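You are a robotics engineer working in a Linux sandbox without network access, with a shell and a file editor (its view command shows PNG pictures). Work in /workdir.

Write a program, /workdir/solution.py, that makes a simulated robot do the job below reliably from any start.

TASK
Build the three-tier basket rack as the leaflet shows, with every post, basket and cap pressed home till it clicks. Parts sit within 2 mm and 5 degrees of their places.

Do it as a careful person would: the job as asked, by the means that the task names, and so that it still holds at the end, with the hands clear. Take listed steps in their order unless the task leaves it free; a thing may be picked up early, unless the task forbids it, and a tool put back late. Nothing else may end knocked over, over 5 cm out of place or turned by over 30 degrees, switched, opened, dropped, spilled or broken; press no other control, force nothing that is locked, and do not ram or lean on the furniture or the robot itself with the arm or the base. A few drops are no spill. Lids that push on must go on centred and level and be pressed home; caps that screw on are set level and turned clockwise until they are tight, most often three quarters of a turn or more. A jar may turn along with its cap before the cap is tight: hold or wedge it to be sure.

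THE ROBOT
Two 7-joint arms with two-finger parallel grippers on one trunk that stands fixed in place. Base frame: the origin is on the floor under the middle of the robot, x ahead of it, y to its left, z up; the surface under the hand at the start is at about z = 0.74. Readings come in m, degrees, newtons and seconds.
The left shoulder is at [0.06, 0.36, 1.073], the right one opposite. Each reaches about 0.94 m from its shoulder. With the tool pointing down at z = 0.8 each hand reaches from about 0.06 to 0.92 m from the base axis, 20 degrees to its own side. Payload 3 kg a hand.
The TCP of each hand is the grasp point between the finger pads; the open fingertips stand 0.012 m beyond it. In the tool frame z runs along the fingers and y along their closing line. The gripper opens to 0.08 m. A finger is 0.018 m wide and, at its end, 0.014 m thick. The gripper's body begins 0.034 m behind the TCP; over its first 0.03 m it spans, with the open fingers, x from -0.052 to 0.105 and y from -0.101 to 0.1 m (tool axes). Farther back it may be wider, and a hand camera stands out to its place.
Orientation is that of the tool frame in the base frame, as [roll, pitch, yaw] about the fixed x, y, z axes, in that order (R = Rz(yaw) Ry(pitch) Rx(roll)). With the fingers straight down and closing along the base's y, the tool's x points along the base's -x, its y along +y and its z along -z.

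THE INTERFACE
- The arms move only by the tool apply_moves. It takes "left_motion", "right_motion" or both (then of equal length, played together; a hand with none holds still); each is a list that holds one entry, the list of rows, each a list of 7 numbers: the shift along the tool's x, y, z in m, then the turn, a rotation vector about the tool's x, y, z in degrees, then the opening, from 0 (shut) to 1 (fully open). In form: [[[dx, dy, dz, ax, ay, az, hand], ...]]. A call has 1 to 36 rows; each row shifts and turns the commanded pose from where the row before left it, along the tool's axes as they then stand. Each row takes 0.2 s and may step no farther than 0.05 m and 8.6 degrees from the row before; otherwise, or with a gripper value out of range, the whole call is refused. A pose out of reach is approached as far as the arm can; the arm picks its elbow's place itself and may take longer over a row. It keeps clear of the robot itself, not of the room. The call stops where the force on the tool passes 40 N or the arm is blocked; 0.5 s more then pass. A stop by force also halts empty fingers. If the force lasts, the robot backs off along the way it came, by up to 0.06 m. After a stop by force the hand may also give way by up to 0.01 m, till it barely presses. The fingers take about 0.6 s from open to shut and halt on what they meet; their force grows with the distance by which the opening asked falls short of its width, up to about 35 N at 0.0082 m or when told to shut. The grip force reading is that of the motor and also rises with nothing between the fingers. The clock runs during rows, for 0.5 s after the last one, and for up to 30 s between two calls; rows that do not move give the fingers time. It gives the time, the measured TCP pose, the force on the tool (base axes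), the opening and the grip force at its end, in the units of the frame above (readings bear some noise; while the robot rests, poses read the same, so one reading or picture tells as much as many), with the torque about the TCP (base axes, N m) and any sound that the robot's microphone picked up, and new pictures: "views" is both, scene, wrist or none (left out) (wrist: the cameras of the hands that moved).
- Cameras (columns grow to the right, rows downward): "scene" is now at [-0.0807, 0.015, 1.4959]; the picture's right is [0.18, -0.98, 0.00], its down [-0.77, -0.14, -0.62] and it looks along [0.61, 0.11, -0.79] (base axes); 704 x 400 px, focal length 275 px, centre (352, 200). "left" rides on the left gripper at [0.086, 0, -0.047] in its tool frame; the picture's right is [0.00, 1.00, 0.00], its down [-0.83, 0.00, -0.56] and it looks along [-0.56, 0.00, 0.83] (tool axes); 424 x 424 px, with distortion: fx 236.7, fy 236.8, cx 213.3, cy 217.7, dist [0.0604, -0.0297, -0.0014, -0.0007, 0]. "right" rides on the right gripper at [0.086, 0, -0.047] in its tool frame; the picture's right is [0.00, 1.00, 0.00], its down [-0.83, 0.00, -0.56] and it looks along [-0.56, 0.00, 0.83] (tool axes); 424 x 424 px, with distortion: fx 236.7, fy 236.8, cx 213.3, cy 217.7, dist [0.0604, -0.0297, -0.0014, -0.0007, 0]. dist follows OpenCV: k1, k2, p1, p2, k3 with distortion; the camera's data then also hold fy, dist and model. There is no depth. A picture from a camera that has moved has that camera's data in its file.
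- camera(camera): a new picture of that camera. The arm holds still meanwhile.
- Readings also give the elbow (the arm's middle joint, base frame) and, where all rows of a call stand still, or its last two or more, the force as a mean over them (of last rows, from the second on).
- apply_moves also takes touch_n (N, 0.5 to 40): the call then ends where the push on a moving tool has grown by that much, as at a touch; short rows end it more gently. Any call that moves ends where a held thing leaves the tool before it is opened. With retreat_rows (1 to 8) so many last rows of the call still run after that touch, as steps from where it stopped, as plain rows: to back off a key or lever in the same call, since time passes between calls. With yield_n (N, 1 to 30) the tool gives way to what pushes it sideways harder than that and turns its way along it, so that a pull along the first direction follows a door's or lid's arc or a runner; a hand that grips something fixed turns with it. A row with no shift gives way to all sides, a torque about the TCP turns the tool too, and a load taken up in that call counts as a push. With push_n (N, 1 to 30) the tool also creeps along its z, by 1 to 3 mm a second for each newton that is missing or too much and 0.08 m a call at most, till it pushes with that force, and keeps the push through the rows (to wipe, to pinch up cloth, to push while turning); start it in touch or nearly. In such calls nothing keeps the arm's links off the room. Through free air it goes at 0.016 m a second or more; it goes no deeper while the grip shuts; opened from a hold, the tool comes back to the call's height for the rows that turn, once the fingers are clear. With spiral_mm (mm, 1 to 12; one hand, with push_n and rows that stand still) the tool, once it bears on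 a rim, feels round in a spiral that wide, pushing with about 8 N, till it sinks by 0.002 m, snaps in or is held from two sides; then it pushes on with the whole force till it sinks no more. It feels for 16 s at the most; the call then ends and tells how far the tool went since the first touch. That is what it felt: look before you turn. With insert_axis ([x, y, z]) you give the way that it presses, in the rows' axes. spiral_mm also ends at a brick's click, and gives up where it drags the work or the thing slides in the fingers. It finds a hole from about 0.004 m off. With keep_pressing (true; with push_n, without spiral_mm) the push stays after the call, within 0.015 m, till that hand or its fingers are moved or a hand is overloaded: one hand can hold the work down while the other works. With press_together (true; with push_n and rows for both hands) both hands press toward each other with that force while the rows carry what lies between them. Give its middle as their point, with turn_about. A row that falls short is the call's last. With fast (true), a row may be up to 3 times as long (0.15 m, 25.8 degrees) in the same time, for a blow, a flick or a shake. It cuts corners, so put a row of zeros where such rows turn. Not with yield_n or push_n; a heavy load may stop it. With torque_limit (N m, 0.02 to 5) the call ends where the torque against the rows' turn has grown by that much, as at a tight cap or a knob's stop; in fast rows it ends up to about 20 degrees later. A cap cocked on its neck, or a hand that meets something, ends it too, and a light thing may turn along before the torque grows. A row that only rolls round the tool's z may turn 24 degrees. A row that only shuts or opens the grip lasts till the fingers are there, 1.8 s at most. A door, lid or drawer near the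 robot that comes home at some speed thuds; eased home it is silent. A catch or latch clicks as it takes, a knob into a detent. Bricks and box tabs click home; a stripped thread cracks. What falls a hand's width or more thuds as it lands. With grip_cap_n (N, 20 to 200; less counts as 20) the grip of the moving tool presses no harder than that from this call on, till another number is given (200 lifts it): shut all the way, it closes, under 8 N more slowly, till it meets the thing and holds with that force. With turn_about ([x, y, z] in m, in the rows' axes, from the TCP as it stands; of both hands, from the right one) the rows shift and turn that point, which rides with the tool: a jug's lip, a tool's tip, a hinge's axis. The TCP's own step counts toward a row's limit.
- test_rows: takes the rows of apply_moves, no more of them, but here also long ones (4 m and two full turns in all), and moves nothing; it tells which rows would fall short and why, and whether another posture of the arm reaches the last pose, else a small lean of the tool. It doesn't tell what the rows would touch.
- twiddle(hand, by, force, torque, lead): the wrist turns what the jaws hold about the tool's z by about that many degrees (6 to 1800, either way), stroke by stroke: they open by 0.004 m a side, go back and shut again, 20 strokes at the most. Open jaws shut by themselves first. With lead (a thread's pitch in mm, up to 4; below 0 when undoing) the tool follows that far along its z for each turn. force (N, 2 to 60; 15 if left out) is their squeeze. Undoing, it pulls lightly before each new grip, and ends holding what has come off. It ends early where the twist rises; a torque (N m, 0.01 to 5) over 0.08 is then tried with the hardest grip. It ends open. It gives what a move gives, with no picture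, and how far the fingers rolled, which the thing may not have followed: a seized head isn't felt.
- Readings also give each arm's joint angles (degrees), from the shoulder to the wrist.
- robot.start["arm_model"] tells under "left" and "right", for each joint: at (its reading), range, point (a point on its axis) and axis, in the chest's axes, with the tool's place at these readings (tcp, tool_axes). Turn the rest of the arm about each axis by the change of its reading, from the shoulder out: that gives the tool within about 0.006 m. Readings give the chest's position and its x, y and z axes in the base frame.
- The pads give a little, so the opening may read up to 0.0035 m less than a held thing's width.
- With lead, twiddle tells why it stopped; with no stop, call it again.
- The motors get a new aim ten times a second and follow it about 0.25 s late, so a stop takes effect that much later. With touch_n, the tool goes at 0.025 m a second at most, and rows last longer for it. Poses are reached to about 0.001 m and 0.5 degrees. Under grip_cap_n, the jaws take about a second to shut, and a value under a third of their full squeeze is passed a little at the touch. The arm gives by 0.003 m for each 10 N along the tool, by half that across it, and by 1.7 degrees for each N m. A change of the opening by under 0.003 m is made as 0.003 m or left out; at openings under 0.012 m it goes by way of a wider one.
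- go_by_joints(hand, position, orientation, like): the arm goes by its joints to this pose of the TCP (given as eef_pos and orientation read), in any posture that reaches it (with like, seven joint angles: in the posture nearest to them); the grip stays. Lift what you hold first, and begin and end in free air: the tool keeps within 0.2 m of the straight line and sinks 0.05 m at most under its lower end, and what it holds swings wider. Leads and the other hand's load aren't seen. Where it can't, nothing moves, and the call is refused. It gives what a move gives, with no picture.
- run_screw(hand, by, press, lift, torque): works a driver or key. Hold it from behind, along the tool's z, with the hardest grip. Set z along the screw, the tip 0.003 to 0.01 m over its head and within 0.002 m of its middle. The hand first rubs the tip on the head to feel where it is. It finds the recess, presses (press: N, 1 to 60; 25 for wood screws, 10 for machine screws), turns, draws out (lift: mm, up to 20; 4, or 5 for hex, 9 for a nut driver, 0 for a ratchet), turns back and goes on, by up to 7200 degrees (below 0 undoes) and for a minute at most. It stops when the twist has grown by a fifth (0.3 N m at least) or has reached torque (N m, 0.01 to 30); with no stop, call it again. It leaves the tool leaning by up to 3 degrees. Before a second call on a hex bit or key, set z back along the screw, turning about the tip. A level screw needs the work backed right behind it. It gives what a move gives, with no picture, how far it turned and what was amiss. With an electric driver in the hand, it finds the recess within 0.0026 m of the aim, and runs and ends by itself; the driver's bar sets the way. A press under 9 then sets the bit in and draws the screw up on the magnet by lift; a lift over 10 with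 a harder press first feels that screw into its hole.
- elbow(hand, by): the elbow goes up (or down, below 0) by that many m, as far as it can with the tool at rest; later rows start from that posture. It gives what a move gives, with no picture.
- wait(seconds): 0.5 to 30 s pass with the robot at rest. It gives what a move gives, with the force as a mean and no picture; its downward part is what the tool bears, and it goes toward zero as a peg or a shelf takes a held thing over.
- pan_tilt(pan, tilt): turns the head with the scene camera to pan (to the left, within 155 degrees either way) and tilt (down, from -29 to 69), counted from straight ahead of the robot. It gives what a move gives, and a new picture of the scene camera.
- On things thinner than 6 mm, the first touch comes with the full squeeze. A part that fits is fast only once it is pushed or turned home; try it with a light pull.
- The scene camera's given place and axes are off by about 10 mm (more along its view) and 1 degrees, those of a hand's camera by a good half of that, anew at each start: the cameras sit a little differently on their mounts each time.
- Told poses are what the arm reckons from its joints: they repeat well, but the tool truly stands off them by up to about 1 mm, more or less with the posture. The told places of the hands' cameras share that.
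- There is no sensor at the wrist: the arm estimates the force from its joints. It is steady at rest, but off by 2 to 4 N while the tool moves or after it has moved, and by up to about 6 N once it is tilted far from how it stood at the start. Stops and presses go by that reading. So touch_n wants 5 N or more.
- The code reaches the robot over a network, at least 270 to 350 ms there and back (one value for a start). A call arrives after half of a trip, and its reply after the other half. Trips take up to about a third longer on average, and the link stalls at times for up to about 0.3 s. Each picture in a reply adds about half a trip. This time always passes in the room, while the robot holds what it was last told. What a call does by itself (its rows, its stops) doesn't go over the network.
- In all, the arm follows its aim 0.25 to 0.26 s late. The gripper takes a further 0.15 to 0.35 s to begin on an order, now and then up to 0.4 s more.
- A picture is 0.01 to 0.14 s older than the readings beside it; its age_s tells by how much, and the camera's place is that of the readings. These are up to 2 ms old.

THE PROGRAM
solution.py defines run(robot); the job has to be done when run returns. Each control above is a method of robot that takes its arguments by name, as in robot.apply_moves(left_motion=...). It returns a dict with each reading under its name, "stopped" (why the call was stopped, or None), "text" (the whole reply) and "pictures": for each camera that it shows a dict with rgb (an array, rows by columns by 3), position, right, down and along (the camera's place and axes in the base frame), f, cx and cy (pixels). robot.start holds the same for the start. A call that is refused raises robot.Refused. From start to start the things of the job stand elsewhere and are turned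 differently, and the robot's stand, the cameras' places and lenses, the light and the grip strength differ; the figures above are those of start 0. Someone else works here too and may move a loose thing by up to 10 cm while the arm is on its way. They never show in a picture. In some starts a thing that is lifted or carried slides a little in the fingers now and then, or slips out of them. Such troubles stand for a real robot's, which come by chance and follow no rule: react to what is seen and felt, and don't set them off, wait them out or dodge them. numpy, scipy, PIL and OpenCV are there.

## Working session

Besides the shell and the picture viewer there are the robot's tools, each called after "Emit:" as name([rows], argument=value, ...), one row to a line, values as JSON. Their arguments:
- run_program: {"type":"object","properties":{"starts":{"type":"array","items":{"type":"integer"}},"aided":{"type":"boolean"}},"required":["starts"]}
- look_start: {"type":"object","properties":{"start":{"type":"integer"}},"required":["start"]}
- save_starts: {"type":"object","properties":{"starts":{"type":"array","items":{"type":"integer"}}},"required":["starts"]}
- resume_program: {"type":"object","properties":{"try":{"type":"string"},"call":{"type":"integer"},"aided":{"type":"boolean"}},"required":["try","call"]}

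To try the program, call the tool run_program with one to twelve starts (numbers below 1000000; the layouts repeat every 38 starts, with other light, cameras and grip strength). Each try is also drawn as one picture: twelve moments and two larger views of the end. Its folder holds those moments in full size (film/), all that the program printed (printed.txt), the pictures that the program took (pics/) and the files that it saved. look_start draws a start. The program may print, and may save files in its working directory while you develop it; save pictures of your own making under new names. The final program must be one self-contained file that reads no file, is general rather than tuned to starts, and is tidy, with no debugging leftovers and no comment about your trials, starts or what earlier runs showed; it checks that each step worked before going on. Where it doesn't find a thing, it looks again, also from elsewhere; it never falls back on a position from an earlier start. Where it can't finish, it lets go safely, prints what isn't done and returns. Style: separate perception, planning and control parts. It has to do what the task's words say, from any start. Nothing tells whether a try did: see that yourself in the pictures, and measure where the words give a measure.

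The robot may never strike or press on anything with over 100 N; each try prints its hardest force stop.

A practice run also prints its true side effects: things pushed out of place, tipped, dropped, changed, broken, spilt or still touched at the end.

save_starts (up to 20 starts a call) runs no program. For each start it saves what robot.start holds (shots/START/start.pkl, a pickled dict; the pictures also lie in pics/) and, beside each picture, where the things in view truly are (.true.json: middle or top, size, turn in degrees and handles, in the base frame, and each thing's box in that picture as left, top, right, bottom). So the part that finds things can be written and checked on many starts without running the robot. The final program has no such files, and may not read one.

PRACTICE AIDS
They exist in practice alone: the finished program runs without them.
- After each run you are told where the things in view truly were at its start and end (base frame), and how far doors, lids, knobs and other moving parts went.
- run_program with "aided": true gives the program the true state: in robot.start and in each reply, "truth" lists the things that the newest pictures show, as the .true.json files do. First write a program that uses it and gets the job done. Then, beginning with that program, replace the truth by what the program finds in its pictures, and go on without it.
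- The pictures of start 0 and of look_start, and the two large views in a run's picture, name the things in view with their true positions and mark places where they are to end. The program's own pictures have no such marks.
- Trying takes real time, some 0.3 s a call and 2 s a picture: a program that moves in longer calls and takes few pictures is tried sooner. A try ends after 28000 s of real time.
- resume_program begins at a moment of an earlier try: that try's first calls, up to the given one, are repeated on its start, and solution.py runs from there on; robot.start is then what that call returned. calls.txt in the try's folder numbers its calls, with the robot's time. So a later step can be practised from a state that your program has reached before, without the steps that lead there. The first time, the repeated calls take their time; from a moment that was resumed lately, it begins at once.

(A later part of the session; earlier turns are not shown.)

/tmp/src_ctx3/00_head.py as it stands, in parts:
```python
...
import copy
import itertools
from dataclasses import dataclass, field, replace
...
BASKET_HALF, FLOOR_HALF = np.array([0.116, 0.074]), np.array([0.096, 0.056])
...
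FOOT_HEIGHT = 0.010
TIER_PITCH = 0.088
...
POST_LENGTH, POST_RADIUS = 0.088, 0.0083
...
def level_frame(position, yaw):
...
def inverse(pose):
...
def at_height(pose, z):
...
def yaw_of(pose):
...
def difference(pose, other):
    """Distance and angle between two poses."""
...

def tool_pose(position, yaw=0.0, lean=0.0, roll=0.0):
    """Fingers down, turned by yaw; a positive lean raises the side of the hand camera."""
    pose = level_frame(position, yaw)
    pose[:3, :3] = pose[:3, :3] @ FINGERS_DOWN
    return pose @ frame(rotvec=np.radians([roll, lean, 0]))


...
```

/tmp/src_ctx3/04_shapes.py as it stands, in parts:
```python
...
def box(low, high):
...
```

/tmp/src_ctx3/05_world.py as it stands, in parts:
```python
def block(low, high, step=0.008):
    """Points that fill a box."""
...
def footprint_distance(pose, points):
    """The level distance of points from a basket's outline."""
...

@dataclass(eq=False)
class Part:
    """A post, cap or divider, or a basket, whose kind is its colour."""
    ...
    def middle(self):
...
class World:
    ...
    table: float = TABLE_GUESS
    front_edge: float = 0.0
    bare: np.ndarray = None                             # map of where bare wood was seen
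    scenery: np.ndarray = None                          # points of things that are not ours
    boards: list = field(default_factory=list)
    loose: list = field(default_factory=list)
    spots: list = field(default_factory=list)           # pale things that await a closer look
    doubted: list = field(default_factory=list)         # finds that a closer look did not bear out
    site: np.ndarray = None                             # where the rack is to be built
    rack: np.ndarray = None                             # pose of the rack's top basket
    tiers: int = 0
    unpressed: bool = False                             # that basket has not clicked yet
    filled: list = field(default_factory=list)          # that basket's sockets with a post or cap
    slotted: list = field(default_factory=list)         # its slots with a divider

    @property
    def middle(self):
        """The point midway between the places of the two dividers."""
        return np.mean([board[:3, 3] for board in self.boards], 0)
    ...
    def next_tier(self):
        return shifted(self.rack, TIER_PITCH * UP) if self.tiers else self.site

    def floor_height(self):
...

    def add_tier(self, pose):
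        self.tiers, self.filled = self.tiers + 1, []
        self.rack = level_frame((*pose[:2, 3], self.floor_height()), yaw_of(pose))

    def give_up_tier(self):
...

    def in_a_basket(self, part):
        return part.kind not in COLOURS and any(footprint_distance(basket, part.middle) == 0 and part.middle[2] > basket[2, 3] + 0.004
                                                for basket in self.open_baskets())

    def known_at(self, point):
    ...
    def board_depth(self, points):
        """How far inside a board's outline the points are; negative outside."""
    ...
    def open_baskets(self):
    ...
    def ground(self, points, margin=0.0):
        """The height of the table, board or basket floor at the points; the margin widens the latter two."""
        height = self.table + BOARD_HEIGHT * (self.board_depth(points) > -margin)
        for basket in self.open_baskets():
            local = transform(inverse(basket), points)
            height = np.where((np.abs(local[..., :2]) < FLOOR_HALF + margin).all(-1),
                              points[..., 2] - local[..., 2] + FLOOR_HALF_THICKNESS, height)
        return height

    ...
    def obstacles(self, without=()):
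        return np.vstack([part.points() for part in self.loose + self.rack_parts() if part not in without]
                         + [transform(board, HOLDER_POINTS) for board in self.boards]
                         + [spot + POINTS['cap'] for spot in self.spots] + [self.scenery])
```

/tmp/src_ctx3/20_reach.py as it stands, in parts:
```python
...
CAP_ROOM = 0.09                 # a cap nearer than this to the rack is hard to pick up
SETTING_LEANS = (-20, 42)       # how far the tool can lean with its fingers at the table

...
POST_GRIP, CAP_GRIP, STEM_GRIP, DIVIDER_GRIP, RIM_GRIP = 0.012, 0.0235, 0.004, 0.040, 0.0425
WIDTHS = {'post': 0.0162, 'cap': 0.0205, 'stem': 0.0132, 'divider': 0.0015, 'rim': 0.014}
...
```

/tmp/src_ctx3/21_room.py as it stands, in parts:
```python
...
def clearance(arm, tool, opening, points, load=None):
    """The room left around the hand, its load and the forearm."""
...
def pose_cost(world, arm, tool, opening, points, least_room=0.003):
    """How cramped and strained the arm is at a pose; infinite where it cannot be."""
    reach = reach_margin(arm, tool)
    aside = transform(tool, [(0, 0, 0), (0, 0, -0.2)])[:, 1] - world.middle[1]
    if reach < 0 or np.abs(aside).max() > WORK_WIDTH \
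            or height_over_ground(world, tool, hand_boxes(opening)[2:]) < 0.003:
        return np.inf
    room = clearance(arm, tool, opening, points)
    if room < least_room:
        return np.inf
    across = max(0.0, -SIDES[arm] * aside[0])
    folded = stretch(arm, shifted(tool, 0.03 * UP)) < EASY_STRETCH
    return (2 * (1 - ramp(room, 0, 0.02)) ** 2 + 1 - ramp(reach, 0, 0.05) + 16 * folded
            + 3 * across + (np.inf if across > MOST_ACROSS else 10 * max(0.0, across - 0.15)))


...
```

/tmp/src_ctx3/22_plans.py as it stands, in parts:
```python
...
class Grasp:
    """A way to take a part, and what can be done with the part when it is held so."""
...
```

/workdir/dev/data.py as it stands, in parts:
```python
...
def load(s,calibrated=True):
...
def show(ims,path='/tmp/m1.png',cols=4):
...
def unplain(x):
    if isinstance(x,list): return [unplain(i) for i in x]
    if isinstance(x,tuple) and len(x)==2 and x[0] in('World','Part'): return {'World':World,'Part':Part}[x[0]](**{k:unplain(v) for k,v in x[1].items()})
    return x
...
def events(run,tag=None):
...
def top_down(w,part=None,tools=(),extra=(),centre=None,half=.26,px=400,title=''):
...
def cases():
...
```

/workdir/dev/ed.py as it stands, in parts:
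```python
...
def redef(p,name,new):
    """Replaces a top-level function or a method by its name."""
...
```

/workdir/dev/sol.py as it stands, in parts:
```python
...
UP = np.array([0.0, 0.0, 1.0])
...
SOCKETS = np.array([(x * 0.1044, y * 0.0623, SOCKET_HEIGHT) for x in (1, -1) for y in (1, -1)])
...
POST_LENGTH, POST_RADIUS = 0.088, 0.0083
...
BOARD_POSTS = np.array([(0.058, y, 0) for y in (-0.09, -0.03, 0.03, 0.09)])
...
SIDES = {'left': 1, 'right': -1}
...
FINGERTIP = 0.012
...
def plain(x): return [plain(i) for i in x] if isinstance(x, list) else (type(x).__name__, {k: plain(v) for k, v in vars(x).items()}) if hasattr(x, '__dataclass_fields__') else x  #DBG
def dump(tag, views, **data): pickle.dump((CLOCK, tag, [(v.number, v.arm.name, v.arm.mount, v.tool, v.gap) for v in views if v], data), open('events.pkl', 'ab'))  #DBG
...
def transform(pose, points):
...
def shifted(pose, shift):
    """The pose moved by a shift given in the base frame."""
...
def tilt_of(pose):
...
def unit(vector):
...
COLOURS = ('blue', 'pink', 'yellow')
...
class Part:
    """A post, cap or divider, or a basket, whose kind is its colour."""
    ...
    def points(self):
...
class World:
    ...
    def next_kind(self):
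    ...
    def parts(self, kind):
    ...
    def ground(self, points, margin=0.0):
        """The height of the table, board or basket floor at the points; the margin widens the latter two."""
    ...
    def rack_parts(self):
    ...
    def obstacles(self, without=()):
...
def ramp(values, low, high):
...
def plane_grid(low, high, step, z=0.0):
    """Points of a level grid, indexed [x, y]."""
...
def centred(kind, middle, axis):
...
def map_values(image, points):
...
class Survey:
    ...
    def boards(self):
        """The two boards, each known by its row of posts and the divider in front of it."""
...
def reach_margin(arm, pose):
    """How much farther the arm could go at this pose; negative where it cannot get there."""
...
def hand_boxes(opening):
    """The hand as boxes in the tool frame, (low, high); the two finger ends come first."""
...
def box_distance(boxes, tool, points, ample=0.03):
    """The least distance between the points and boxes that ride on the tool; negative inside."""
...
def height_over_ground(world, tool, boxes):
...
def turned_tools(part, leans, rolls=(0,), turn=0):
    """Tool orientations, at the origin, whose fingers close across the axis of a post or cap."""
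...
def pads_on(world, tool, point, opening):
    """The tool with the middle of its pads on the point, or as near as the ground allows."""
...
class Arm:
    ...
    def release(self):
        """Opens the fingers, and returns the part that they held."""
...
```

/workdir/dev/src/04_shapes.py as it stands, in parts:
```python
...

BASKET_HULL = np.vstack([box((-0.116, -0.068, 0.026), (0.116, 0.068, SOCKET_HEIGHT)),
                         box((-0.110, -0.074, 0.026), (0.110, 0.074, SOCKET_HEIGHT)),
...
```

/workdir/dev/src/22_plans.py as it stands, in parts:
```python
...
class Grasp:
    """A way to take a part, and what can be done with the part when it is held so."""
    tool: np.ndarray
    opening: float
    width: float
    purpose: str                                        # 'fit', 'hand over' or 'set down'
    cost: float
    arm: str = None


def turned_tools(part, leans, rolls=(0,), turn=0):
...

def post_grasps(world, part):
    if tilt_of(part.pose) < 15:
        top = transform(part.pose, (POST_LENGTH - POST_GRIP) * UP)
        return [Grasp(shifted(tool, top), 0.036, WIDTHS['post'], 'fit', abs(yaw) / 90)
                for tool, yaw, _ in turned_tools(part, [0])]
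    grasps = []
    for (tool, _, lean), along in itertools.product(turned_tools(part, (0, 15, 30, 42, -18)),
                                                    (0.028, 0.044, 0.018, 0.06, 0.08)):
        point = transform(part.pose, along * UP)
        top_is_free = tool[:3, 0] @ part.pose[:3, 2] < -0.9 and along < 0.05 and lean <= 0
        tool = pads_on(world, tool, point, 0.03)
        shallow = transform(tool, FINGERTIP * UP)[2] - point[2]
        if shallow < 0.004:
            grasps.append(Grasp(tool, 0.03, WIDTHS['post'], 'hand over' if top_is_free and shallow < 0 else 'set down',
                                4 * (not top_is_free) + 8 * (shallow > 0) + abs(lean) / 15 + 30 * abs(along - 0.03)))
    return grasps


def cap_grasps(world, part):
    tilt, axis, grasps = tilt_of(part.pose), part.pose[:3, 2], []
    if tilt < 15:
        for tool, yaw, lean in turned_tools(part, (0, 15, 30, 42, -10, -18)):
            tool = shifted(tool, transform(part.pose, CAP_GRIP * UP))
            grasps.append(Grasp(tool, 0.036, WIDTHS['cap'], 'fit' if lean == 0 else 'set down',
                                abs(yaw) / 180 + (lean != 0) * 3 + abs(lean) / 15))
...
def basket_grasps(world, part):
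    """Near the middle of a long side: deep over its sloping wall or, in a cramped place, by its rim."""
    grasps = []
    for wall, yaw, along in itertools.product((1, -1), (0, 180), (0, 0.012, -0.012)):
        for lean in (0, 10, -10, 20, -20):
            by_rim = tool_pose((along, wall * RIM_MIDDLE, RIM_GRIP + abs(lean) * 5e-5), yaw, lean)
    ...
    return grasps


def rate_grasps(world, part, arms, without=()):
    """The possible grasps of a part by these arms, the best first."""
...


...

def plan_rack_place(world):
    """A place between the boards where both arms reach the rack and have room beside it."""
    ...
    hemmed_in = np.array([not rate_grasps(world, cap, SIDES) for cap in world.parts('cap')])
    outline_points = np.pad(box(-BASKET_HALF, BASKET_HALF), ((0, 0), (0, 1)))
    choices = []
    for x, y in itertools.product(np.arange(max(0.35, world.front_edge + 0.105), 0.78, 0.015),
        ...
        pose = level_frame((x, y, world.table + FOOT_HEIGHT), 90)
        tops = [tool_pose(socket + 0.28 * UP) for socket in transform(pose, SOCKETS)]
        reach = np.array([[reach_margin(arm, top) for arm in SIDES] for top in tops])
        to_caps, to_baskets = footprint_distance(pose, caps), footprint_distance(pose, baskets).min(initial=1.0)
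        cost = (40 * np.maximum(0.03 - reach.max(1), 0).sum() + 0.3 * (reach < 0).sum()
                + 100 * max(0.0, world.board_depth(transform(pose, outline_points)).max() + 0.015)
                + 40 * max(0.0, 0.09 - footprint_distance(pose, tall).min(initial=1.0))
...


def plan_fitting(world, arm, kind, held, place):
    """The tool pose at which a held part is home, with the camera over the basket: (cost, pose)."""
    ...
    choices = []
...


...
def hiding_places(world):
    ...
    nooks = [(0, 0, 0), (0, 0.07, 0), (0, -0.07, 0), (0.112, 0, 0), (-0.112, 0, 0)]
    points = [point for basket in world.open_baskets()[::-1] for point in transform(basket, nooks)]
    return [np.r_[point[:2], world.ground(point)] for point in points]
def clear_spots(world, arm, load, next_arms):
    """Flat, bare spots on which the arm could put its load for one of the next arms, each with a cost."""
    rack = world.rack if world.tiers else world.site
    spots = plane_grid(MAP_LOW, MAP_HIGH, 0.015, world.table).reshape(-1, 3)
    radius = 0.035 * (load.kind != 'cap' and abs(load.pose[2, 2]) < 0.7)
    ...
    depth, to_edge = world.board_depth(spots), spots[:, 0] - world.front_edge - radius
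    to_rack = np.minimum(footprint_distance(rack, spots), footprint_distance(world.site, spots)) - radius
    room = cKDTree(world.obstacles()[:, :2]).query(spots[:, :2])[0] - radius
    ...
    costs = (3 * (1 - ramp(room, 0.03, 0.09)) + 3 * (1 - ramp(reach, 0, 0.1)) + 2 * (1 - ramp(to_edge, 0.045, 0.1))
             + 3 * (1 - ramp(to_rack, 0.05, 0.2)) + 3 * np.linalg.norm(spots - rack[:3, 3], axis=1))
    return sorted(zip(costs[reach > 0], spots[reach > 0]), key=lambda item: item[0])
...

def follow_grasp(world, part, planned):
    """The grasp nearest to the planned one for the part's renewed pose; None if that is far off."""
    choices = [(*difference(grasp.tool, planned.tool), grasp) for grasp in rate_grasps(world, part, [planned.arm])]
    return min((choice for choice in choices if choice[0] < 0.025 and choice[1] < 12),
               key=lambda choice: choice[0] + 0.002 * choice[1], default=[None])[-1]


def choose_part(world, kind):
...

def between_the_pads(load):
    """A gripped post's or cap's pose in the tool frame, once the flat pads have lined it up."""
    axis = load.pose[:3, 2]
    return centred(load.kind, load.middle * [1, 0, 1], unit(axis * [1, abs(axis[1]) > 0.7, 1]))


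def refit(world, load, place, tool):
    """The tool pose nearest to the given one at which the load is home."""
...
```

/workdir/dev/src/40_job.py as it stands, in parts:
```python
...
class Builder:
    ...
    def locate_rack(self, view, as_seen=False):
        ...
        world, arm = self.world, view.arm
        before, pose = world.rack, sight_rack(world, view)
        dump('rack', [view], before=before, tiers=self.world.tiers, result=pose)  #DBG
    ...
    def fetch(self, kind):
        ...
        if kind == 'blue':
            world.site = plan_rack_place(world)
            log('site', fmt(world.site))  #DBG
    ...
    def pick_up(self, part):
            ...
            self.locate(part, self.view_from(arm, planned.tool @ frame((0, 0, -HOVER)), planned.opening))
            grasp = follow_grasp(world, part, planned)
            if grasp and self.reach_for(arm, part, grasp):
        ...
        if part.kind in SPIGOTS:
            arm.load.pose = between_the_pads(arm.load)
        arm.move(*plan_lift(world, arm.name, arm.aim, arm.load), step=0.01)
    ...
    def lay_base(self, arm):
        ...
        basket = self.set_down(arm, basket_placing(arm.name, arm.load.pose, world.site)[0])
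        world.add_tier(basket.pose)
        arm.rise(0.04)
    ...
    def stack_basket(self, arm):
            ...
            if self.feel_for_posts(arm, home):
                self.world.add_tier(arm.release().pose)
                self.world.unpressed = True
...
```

```bash
cd /workdir/dev; cat > synth.py <<'EOF'
from data import *
def lying_cases(n,seed=0,kind='post'):
    rng=np.random.default_rng(seed); W=[]
    for run in sorted(os.listdir('/workdir/runs')):
        if run[:3] in('033','034'):
            E=[e.world for e in events(run,'state') if e.surveyed and e.world.next_kind()=='post' and all(tilt_of(p.pose)<15 for p in e.world.parts('post'))]
            W+=[E[i] for i in rng.choice(len(E),min(len(E),6),replace=False)]
    out=[]
    while len(out)<n:
        w=copy.deepcopy(W[rng.integers(len(W))]); b=w.boards[rng.integers(2)]
        a=transform(b,BOARD_POSTS[rng.integers(4)]); z=transform(w.rack,SOCKETS[rng.integers(4)]); u=rng.uniform(0,1.1)
        m=a+(z-a)*u+rng.normal(0,.05,3); t=rng.uniform(0,np.pi*2); ax=np.array([np.cos(t),np.sin(t),0]); ends=m+np.outer((-.044,.044),ax); ends[:,2]=w.table
        if ends[:,0].min()<w.front_edge: continue
        g=w.ground(ends); gm=w.ground(ends.mean(0))
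        if abs(g[0]-g[1])>.012: continue
        ends[:,2]=(np.full(2,gm) if gm==g.max() else g)+POST_RADIUS
        p=Part('post',centred('post',ends.mean(0),unit(ends[1]-ends[0])))
        line=transform(p.pose,np.outer(np.linspace(0.005,.083,12),UP))
        if cKDTree(w.obstacles()).query(line)[0].min()<.0085: continue
        w.loose.append(p); out.append(('synth',len(out),plain(w),len(w.loose)-1))
    return out
if __name__=='__main__': pickle.dump(lying_cases(120),open('/workdir/dev/synth.pkl','wb'))
EOF
./py -W ignore synth.py
cat > /tmp/a.py <<'EOF'
from data import *
from multiprocessing import Pool
C=cases()+[(r,c,unplain(w),i) for r,c,w,i in pickle.load(open('/workdir/dev/synth.pkl','rb'))]
def one(n):
    r,c,w,i=C[n]; p=w.loose[i]; out=[]
    mov=[q for q in w.loose if q.kind in COLOURS]; stand=[q for q in w.parts('post') if q is not p and tilt_of(q.pose)<15]
    fixed=w.obstacles([p]+mov+stand); rack=np.vstack([q.points() for q in w.rack_parts()])
    nr=cKDTree(rack).query(fixed)[0]>1e-6; fixed=fixed[nr]
    groups=[fixed,rack,np.vstack([q.points() for q in mov]+[np.zeros((0,3))]),np.vstack([q.points() for q in stand]+[np.zeros((0,3))])]
    groups=[g[np.abs(g-p.middle).max(1)<.25] for g in groups]
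    for skew in (0,20,-20,40,-40):
        op=.011+.0166/np.cos(np.radians(skew))+.018*np.tan(np.radians(abs(skew))); B=hand_boxes(op)
        for roll in (0,8,-8):
          for (tool,_,lean) in turned_tools(p,(0,15,30,42,-18),(roll,),skew):
            for along in (np.arange(.004,.085,.01) if not skew else np.arange(.019,.07,.01)):
                pt=transform(p.pose,along*UP); t0=pads_on(w,tool,pt,op)
                if max(reach_margin(a,t0) for a in SIDES)<0: continue
                for lift in (0,.004,.007):
                    t=shifted(t0,lift*UP); sh=transform(t,FINGERTIP*UP)[2]-pt[2]
                    if sh>.003: continue
                    d0=box_distance(B,t,groups[0])
                    if d0<.001 or height_over_ground(w,t,B[2:])<.003: continue
                    out.append((skew,roll,lean,along,lift,sh,d0,*[box_distance(B,t,g) for g in groups[1:]]))
    return np.array(out).reshape(-1,10)
t=time.time(); R=Pool(2).map(one,range(len(C))); pickle.dump(R,open('/tmp/R.pkl','wb')); print(time.time()-t)
EOF
./py -W ignore /tmp/a.py; cat > /tmp/b.py <<'EOF'
import pickle,numpy as np
R=pickle.load(open('/tmp/R.pkl','rb'))
def frac(f,cols,room):
    ok=np.array([ (f(r)&(r[:,cols].min(1)>room)).any() for r in R]); return '%2d/31 %3d/120'%(ok[:31].sum(),ok[31:].sum())
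for name,f in [('plain',lambda r:(r[:,0]==0)&(r[:,1]==0)&(r[:,4]==0)&(r[:,5]<0)),('+shallow',lambda r:(r[:,0]==0)&(r[:,1]==0)&(r[:,4]==0)),('+lift',lambda r:(r[:,0]==0)&(r[:,1]==0)),('+roll',lambda r:(r[:,0]==0)&(r[:,4]==0)),('skew20',lambda r:(abs(r[:,0])<30)&(r[:,1]==0)&(r[:,4]==0)),('skew40',lambda r:(r[:,1]==0)&(r[:,4]==0)),('skew20+lift',lambda r:(abs(r[:,0])<30)&(r[:,1]==0)),('skew+lift',lambda r:(r[:,1]==0)),('all',lambda r:r[:,0]<99)]:
    print('%-12s'%name,' | '.join(frac(f,c,room) for c,room in(([6,7,8,9],.003),([6,7,8,9],.001),([6,7,8],.001),([6,7],.001),([6],.001))))
EOF
python3 /tmp/b.py
```

```text
89.70577335357666
plain        14/31  49/120 | 18/31  61/120 | 19/31  74/120 | 23/31  84/120 | 27/31 107/120
+shallow     14/31  51/120 | 20/31  71/120 | 21/31  86/120 | 24/31  93/120 | 28/31 114/120
+lift        16/31  63/120 | 22/31  75/120 | 23/31  91/120 | 26/31  96/120 | 28/31 114/120
+roll        18/31  68/120 | 22/31  83/120 | 24/31  95/120 | 25/31 102/120 | 29/31 117/120
skew20       18/31  58/120 | 23/31  81/120 | 24/31  93/120 | 25/31  98/120 | 29/31 115/120
skew40       21/31  69/120 | 27/31  90/120 | 28/31  98/120 | 28/31 102/120 | 29/31 118/120
skew20+lift  19/31  70/120 | 24/31  86/120 | 25/31  98/120 | 26/31 101/120 | 29/31 115/120
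skew+lift    23/31  79/120 | 28/31  92/120 | 29/31 101/120 | 29/31 104/120 | 29/31 118/120
all          26/31  92/120 | 28/31  96/120 | 29/31 105/120 | 29/31 108/120 | 30/31 119/120
```

```bash
cd /workdir/dev; ./pe <<'EOF'
# ---- world
sub('05_world.py',"""    site: np.ndarray = None  ""","""    failed: list = field(default_factory=list)          # tool poses at which a grasp did not work
    site: np.ndarray = None  """)
redef('05_world.py','open_baskets','''
    def baskets(self):
        """The baskets that are open to the top: the loose ones, and the rack's top one."""
        top = [Part(COLOURS[self.tiers - 1], self.rack)] if self.tiers else []
        return [part for part in self.loose if part.kind in COLOURS] + top

    def in_rack(self, part):
        return part.kind in COLOURS[:self.tiers]

    def bulk(self, basket):
        """The points of a loose basket, or of the whole rack."""
        return np.vstack([part.points() for part in (self.rack_parts() if self.in_rack(basket) else [basket])])

    def with_shift(self, basket, shift):
        """The world as it would be with a loose basket, or the whole rack, shifted."""
        if self.in_rack(basket):
            return replace(self, rack=shifted(self.rack, shift))
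        return replace(self, loose=[Part(part.kind, shifted(part.pose, shift)) if part.kind == basket.kind else part
                                    for part in self.loose])

    def take(self, part):
        self.loose = [other for other in self.loose if other is not part]

    def put(self, part):
        if self.in_rack(part):
            self.rack = level_frame((*part.pose[:2, 3], self.floor_height()), yaw_of(part.pose))
        else:
            self.loose.append(part)
''')
redef('05_world.py','in_a_basket','''
    def in_a_basket(self, part):
        return any(lies_in(basket, part) for basket in self.baskets())
''')
sub('05_world.py','''@dataclass
class World:''','''def lies_in(basket, part):
    return part.kind not in COLOURS and footprint_distance(basket.pose, part.middle) == 0 \\
        and part.middle[2] > basket.pose[2, 3] + 0.004


@dataclass
class World:''')
sub('05_world.py',"""        for basket in self.open_baskets():
            local = transform(inverse(basket), points)""","""        for basket in self.baskets():
            local = transform(inverse(basket.pose), points)""")
sub('05_world.py',"""        return np.vstack([part.points() for part in self.loose + self.rack_parts() if part not in without]
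""","""        colours = [part.kind for part in without if part.kind in COLOURS]
        return np.vstack([part.points() for part in self.loose + self.rack_parts()
                          if part not in without and part.kind not in colours]
""")
sub('05_world.py',"""        self.tiers, self.filled = self.tiers + 1, []
        self.rack = level_frame((*pose[:2, 3], self.floor_height()), yaw_of(pose))
""","""        self.tiers, self.filled = self.tiers + 1, []
        self.put(basket)
""")
sub('05_world.py',"def add_tier(self, pose):","def add_tier(self, basket):")
sub('05_world.py',"""    site: np.ndarray = None                             # where the rack is to be built
    rack: np.ndarray = None                             # pose of the rack's top basket
""","""    rack: np.ndarray = None                             # pose of the rack's top basket; before that, its site
""")
sub('05_world.py',"        return shifted(self.rack, TIER_PITCH * UP) if self.tiers else self.site","        return shifted(self.rack, TIER_PITCH * UP) if self.tiers else self.rack")
sub('40_job.py',"world.add_tier(basket.pose)","world.add_tier(basket)")
sub('40_job.py',"self.world.add_tier(arm.release().pose)","self.world.add_tier(arm.release())")
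sub('40_job.py',"world.site","world.rack",0)
sub('22_plans.py',"for basket in world.open_baskets()[::-1] for point in transform(basket, nooks)","for basket in world.baskets()[::-1] for point in transform(basket.pose, nooks)")
sub('22_plans.py',"    rack = world.rack if world.tiers else world.site\n","")
sub('22_plans.py',"np.minimum(footprint_distance(rack, spots), footprint_distance(world.site, spots)) - radius","footprint_distance(world.rack, spots) - radius")
sub('22_plans.py',"spots - rack[:3, 3], axis=1)","(spots - world.rack[:3, 3])[:, :2], axis=1)")
sub('22_plans.py',"world.site","world.rack",0)

# ---- grasps
redef('22_plans.py','post_grasps','''
def post_grasps(world, part):
    """A lying post may also be taken askew, which turns it, or by the very fingertips."""
    if tilt_of(part.pose) < 15:
        top = transform(part.pose, (POST_LENGTH - POST_GRIP) * UP)
        return [Grasp(shifted(tool, top), 0.036, WIDTHS['post'], 'fit', abs(yaw) / 90)
                for tool, yaw, _ in turned_tools(part, [0])]
    grasps = []
    for skew, roll in itertools.product((0, 20, -20, 40, -40), (0, 8, -8)):
        opening = 0.012 + (2 * POST_RADIUS + 0.018 * np.sin(np.radians(abs(skew)))) / np.cos(np.radians(skew))
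        for (turned, _, lean), along in itertools.product(turned_tools(part, (0, 15, 30, 42, -18), [roll], skew),
                                                          np.arange(0.019, 0.07, 0.01) if skew else np.arange(0.004, 0.085, 0.008)):
            point = transform(part.pose, along * UP)
            deepest = pads_on(world, turned, point, opening)
            top_is_free = turned[:3, 0] @ part.pose[:3, 2] < -0.9 and 0.015 < along < 0.05 and lean <= 0 and not roll
            for tool in (shifted(deepest, lift * UP) for lift in (0, 0.004, 0.007)):
                depth = point[2] - transform(tool, FINGERTIP * UP)[2]
                passable = top_is_free and depth > 0.001
                if depth > -0.003:
                    grasps.append(Grasp(tool, opening, WIDTHS['post'], 'hand over' if passable else 'set down',
                                        4 * (not passable) + 900 * max(0.0, 0.004 - depth) + abs(skew) / 12
                                        + abs(roll) / 4 + abs(lean) / 15 + 30 * abs(along - 0.03), least_room=0.001))
    return grasps
''')
sub('22_plans.py',"""    cost: float
    arm: str = None
""","""    cost: float
    least_room: float = 0.003
    arm: str = None
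""")
sub('22_plans.py',"for wall, yaw, along in itertools.product((1, -1), (0, 180), (0, 0.012, -0.012)):","for wall, yaw, along in itertools.product((1, -1), (0, 180), (0, 0.012, -0.012, 0.022, -0.022)):")
redef('22_plans.py','rate_grasps','''
def rate_grasps(world, part, arms, without=(), wanted=lambda grasp: True):
    """The possible grasps of a part by these arms, the best first; far worse ones are left out."""
    choices = {'post': post_grasps, 'cap': cap_grasps, 'divider': divider_grasps}.get(part.kind, basket_grasps)
    points, own, rated = world.obstacles([part, *without]), part.points(), []
    points = points[np.abs(points - part.middle).max(1) < 0.45]
    near = points[np.abs(points - part.middle).max(1) < 0.16]
    for grasp in sorted(filter(wanted, choices(world, part)), key=lambda grasp: grasp.cost):
        if len(rated) > 100:
            break
        boxes = hand_boxes(grasp.opening)
        if box_distance(boxes, grasp.tool, near, 0.005) > grasp.least_room and box_distance(boxes[4:], grasp.tool, own) > 0.005:
            failures = sum(is_near(grasp.tool, tool, 0.012, 15) for tool in world.failed)
            costs = [(pose_cost(world, arm, grasp.tool, grasp.opening, points, grasp.least_room), arm) for arm in arms]
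            rated += [replace(grasp, cost=grasp.cost + cost + 4 * failures, arm=arm) for cost, arm in costs if np.isfinite(cost)]
    return sorted(rated, key=lambda grasp: grasp.cost)
''')
sub('00_head.py','''def tool_pose(''','''def is_near(pose, other, distance, angle):
    return np.linalg.norm(pose[:3, 3] - other[:3, 3]) < distance and difference(pose, other)[1] < angle


def tool_pose(''')
redef('22_plans.py','follow_grasp','''
def follow_grasp(world, part, planned):
    """The grasp nearest to the planned one for the part's renewed pose; None if that is far off."""
    grasps = rate_grasps(world, part, [planned.arm], wanted=lambda grasp: is_near(grasp.tool, planned.tool, 0.025, 12))
    return min(grasps, key=lambda grasp: np.dot(difference(grasp.tool, planned.tool), (1, 0.002))
               + 0.002 * grasp.cost * (part.kind == 'post'), default=None)
''')
redef('22_plans.py','between_the_pads','''
def between_the_pads(load):
    """A gripped post's or cap's pose in the tool frame, once the flat pads have lined it up."""
    axis = load.pose[:3, 2]
    lined_up = unit(axis * [1, abs(axis[1]) > 0.8, 1])
    return centred(load.kind, (load.middle + (load.middle @ axis) * (lined_up - axis)) * [1, 0, 1], lined_up)
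''')
sub('21_room.py',"""    return (2 * (1 - ramp(room, 0, 0.02)) ** 2 +""","""    return (2 * (1 - ramp(room, 0, 0.02)) ** 2 + 2 * (room < 0.003) +""")

# ---- making room
sub('22_plans.py','''def plan_rack_place(world):''','''def socket_reach(pose):
    """Each arm's reach margin over each socket of the finished rack, if it stands at this pose."""
    return np.array([[reach_margin(arm, tool_pose(socket + 0.28 * UP)) for arm in SIDES] for socket in transform(pose, SOCKETS)])


def well_placed(world, rack):
    """Whether the rack can be finished at this pose."""
    base = at_height(rack, world.table + FOOT_HEIGHT)
    return socket_reach(base).max(1).min() > 0.005 and base[0, 3] > 0.34 and abs(base[1, 3] - world.middle[1]) < 0.13


def plan_rack_place(world):''')
sub('22_plans.py',"""        tops = [tool_pose(socket + 0.28 * UP) for socket in transform(pose, SOCKETS)]
        reach = np.array([[reach_margin(arm, top) for arm in SIDES] for top in tops])
""","""        reach = socket_reach(pose)
""")
sub('22_plans.py',"""    outline_points = np.pad(box(-BASKET_HALF, BASKET_HALF), ((0, 0), (0, 1)))
""","")
sub('22_plans.py',"transform(pose, outline_points)","transform(pose, BASKET_CORNERS)")
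sub('04_shapes.py',"BASKET_HULL =","BASKET_CORNERS = np.pad(box(-BASKET_HALF, BASKET_HALF), ((0, 0), (0, 1)))\nBASKET_HULL =")
sub('22_plans.py','''def plan_fitting(''','''def free_shifts(world, basket):
    """Level shifts, the shortest first, that take a basket or the rack to a clear place where it can stay."""
    others = world.with_shift(basket, FAR_AWAY).obstacles()
    others = others[footprint_distance(basket.pose, others) < 0.35]
    tall = others[others[:, 2] > world.table + 0.027]
    leeway = min(0.008, footprint_distance(basket.pose, tall).min(initial=1.0) - 0.001)
    shifts = []
    for shift in sorted(plane_grid((-0.2, -0.2), (0.2, 0.2), 0.02).reshape(-1, 3), key=np.linalg.norm):
        pose = shifted(basket.pose, shift)
        feet = transform(pose, block((*-FLOOR_HALF, 0), (*FLOOR_HALF, 0), 0.04))
        depth = world.board_depth(feet)
        if footprint_distance(pose, others).min(initial=1.0) > 0.012 and feet[:, 0].min() > world.front_edge + 0.02 \\
                and ((depth > -0.02) | (map_values(world.bare, feet) > 0.5)).all() \\
                and (not world.in_rack(basket) or depth.max() < -0.008 and well_placed(world, pose)) \\
                and all(footprint_distance(shifted(basket.pose, u * shift), tall).min(initial=1.0) > leeway for u in (0.2, 0.4, 0.6, 0.8)):
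            shifts.append(shift)
    return shifts


def plan_shift(world, basket, shifts):
    """The first of these shifts of a basket or the rack that an arm can do: (grasp, shift), or None."""
    grasps = rate_grasps(world, basket, SIDES) if shifts else []
    for shift in shifts[:30]:
        after = world.with_shift(basket, shift)
        points = after.obstacles([basket])
        for grasp in grasps[:20]:
            if all(np.isfinite(pose_cost(after, grasp.arm, shifted(grasp.tool, u * shift + lift * UP), grasp.opening, points[::1 if u == 1 else 10 ** 9]))
                   for u, lift in ((0.5, 0.025), (1, 0))):
                return grasp, shift
    return None


def plan_room(world, part, cost_to_beat):
    """A shift of a basket or the rack that makes room to grasp a part: (basket, grasp, shift), or None."""
    near = [basket for basket in world.baskets() if basket.kind != part.kind and not lies_in(basket, part)
            and footprint_distance(basket.pose, part.points()).min() < 0.12]
    bulks = {basket: world.bulk(basket) for basket in near}
    shifts = {basket: free_shifts(world, basket) for basket in near}
    choices = []
    for count in (1, 2):
        for blockers in itertools.combinations([basket for basket in near if shifts[basket]], count):
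            cleared = functools.reduce(lambda before, basket: before.with_shift(basket, FAR_AWAY), blockers, world)
            choices += [(grasp.cost + 3 * count, grasp, blockers) for grasp in rate_grasps(cleared, part, SIDES)[:40:4]]
    for cost, wanted, blockers in sorted(choices, key=lambda choice: choice[0]):
        def room(basket, shift):
            return clearance(wanted.arm, wanted.tool, wanted.opening, bulks[basket] + shift)

        plans = [(basket, plan_shift(world, basket, [shift for shift in shifts[basket] if room(basket, shift) > 0.012]))
                 for basket in blockers if cost < cost_to_beat and room(basket, 0) < 0.012]
        if plans and all(plan for _, plan in plans):
            return plans[0][0], *plans[0][1]
    return None


def plan_fitting(''')
sub('22_plans.py',"""            if all(np.isfinite(pose_cost(after, grasp.arm, shifted(grasp.tool, u * shift + lift * UP), grasp.opening, points[::1 if u == 1 else 10 ** 9]))
                   for u, lift in ((0.5, 0.025), (1, 0))):
""","""            if np.isfinite(pose_cost(after, grasp.arm, shifted(grasp.tool, shift), grasp.opening, points)) \\
                    and all(clearance(grasp.arm, shifted(grasp.tool, u * shift + 0.025 * UP), grasp.opening, around) > 0.003
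                            for u in (0.25, 0.5, 0.75)):
""")
sub('22_plans.py',"""    grasps = rate_grasps(world, basket, SIDES) if shifts else []
""","""    grasps = rate_grasps(world, basket, SIDES) if shifts else []
    around = world.with_shift(basket, FAR_AWAY).obstacles()
""")
sub('20_reach.py',"SETTING_LEANS =","FAR_AWAY = np.array([5.0, 0, 0])\nSETTING_LEANS =")
sub('00_head.py',"import itertools","import functools\nimport itertools")
EOF
grep -n "open_baskets\|\.site\|copy\.\|import copy" src/* dry.py | head; sed -i "s/if isinstance(x,tuple) and len(x)==2 and x\[0\] in('World','Part'): return {'World':World,'Part':Part}\[x\[0\]\](\*\*{k:unplain(v) for k,v in x\[1\].items()})/if isinstance(x,tuple) and len(x)==2 and isinstance(x[0],str) and x[0] in('World','Part'): return {'World':World,'Part':Part}[x[0]](**{k:unplain(v) for k,v in x[1].items() if k!='site'})/" data.py
cat > /tmp/a.py <<'EOF'
from data import *
from multiprocessing import Pool
C=cases()+[(r,c,unplain(w),i) for r,c,w,i in pickle.load(open('/workdir/dev/synth.pkl','rb'))]
def one(n):
    r,c,w,i=C[n]; p=w.loose[i]; t=time.time()
    g=rate_grasps(w,p,SIDES); t1=time.time()-t
    if g: return n,'now',g[0].purpose,round(g[0].cost,1),round(t1,1)
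    w.loose=[q for q in w.loose if q is p or q.kind!='post' or tilt_of(q.pose)>15]
    g=rate_grasps(w,p,SIDES)
    if g: return n,'later',g[0].purpose,round(g[0].cost,1),round(t1,1)
    t=time.time(); R=plan_room(w,p,np.inf)
    return n,'room' if R else 'NONE',R and (R[0].kind,w.in_rack(R[0]),R[1].arm,round(R[1].cost,1),R[2].round(2)),round(time.time()-t,1)
R=Pool(2).map(one,range(len(C)))
import collections; print(collections.Counter((r[1],r[2] if r[1] in('now','later') else '') for r in R))
print(np.percentile([r[3] for r in R if r[1]=='now'],[25,50,75,90]),np.percentile([r[4] for r in R if r[1]=='now'],[50,90]))
for r in R:
    if r[1] in('room','NONE'): print(r)
ims=[top_down(C[r[0]][2],C[r[0]][2].loose[C[r[0]][3]],px=340,half=.3,title=f'{r[0]} t{C[r[0]][2].tiers} x{C[r[0]][2].rack[0,3]:.2f}') for r in R if r[1]=='NONE']
show(ims,cols=5)
EOF
time ./py -W ignore /tmp/a.py
```

```text
src/00_head.py:8:import copy
src/10_view.py:66:        view = copy.copy(self)
Counter({('now', 'set down'): 71, ('now', 'hand over'): 53, ('room', ''): 9, ('NONE', ''): 8, ('later', 'set down'): 5, ('later', 'hand over'): 5})
[ 2.925  6.1   10.6   13.44 ] [0.5 0.9]
(17, 'NONE', None, 0.5)
(18, 'NONE', None, 0.7)
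(40, 'room', ('blue', True, 'left', np.float64(0.0), array([ 0.06, -0.06,  0.  ])), 2.0)
(41, 'room', ('pink', True, 'left', np.float64(0.0), array([ 0.14, -0.06,  0.  ])), 0.8)
(47, 'room', ('blue', True, 'right', np.float64(0.0), array([ 0.1, -0. ,  0. ])), 0.6)
(72, 'room', ('pink', False, 'left', np.float64(0.0), array([0.08, 0.1 , 0.  ])), 1.7)
(93, 'NONE', None, 0.0)
(108, 'NONE', None, 1.4)
(109, 'room', ('pink', False, 'left', np.float64(0.0), array([-0.02,  0.1 ,  0.  ])), 3.0)
(112, 'room', ('pink', True, 'right', np.float64(0.0), array([0.06, 0.06, 0.  ])), 1.4)
(116, 'room', ('blue', True, 'right', np.float64(0.4), array([-0.06, -0.02,  0.  ])), 1.8)
(119, 'NONE', None, 0.7)
(131, 'room', ('pink', True, 'right', np.float64(0.0), array([ 0.08, -0.  ,  0.  ])), 0.7)
(140, 'NONE', None, 3.4)
(144, 'NONE', None, 0.0)
(148, 'room', ('yellow', False, 'right', np.float64(1.7), array([ 0.04, -0.04,  0.  ])), 1.5)
(149, 'NONE', None, 0.0)
real	1m9.562s
user	2m0.121s
sys	0m0.302s
```

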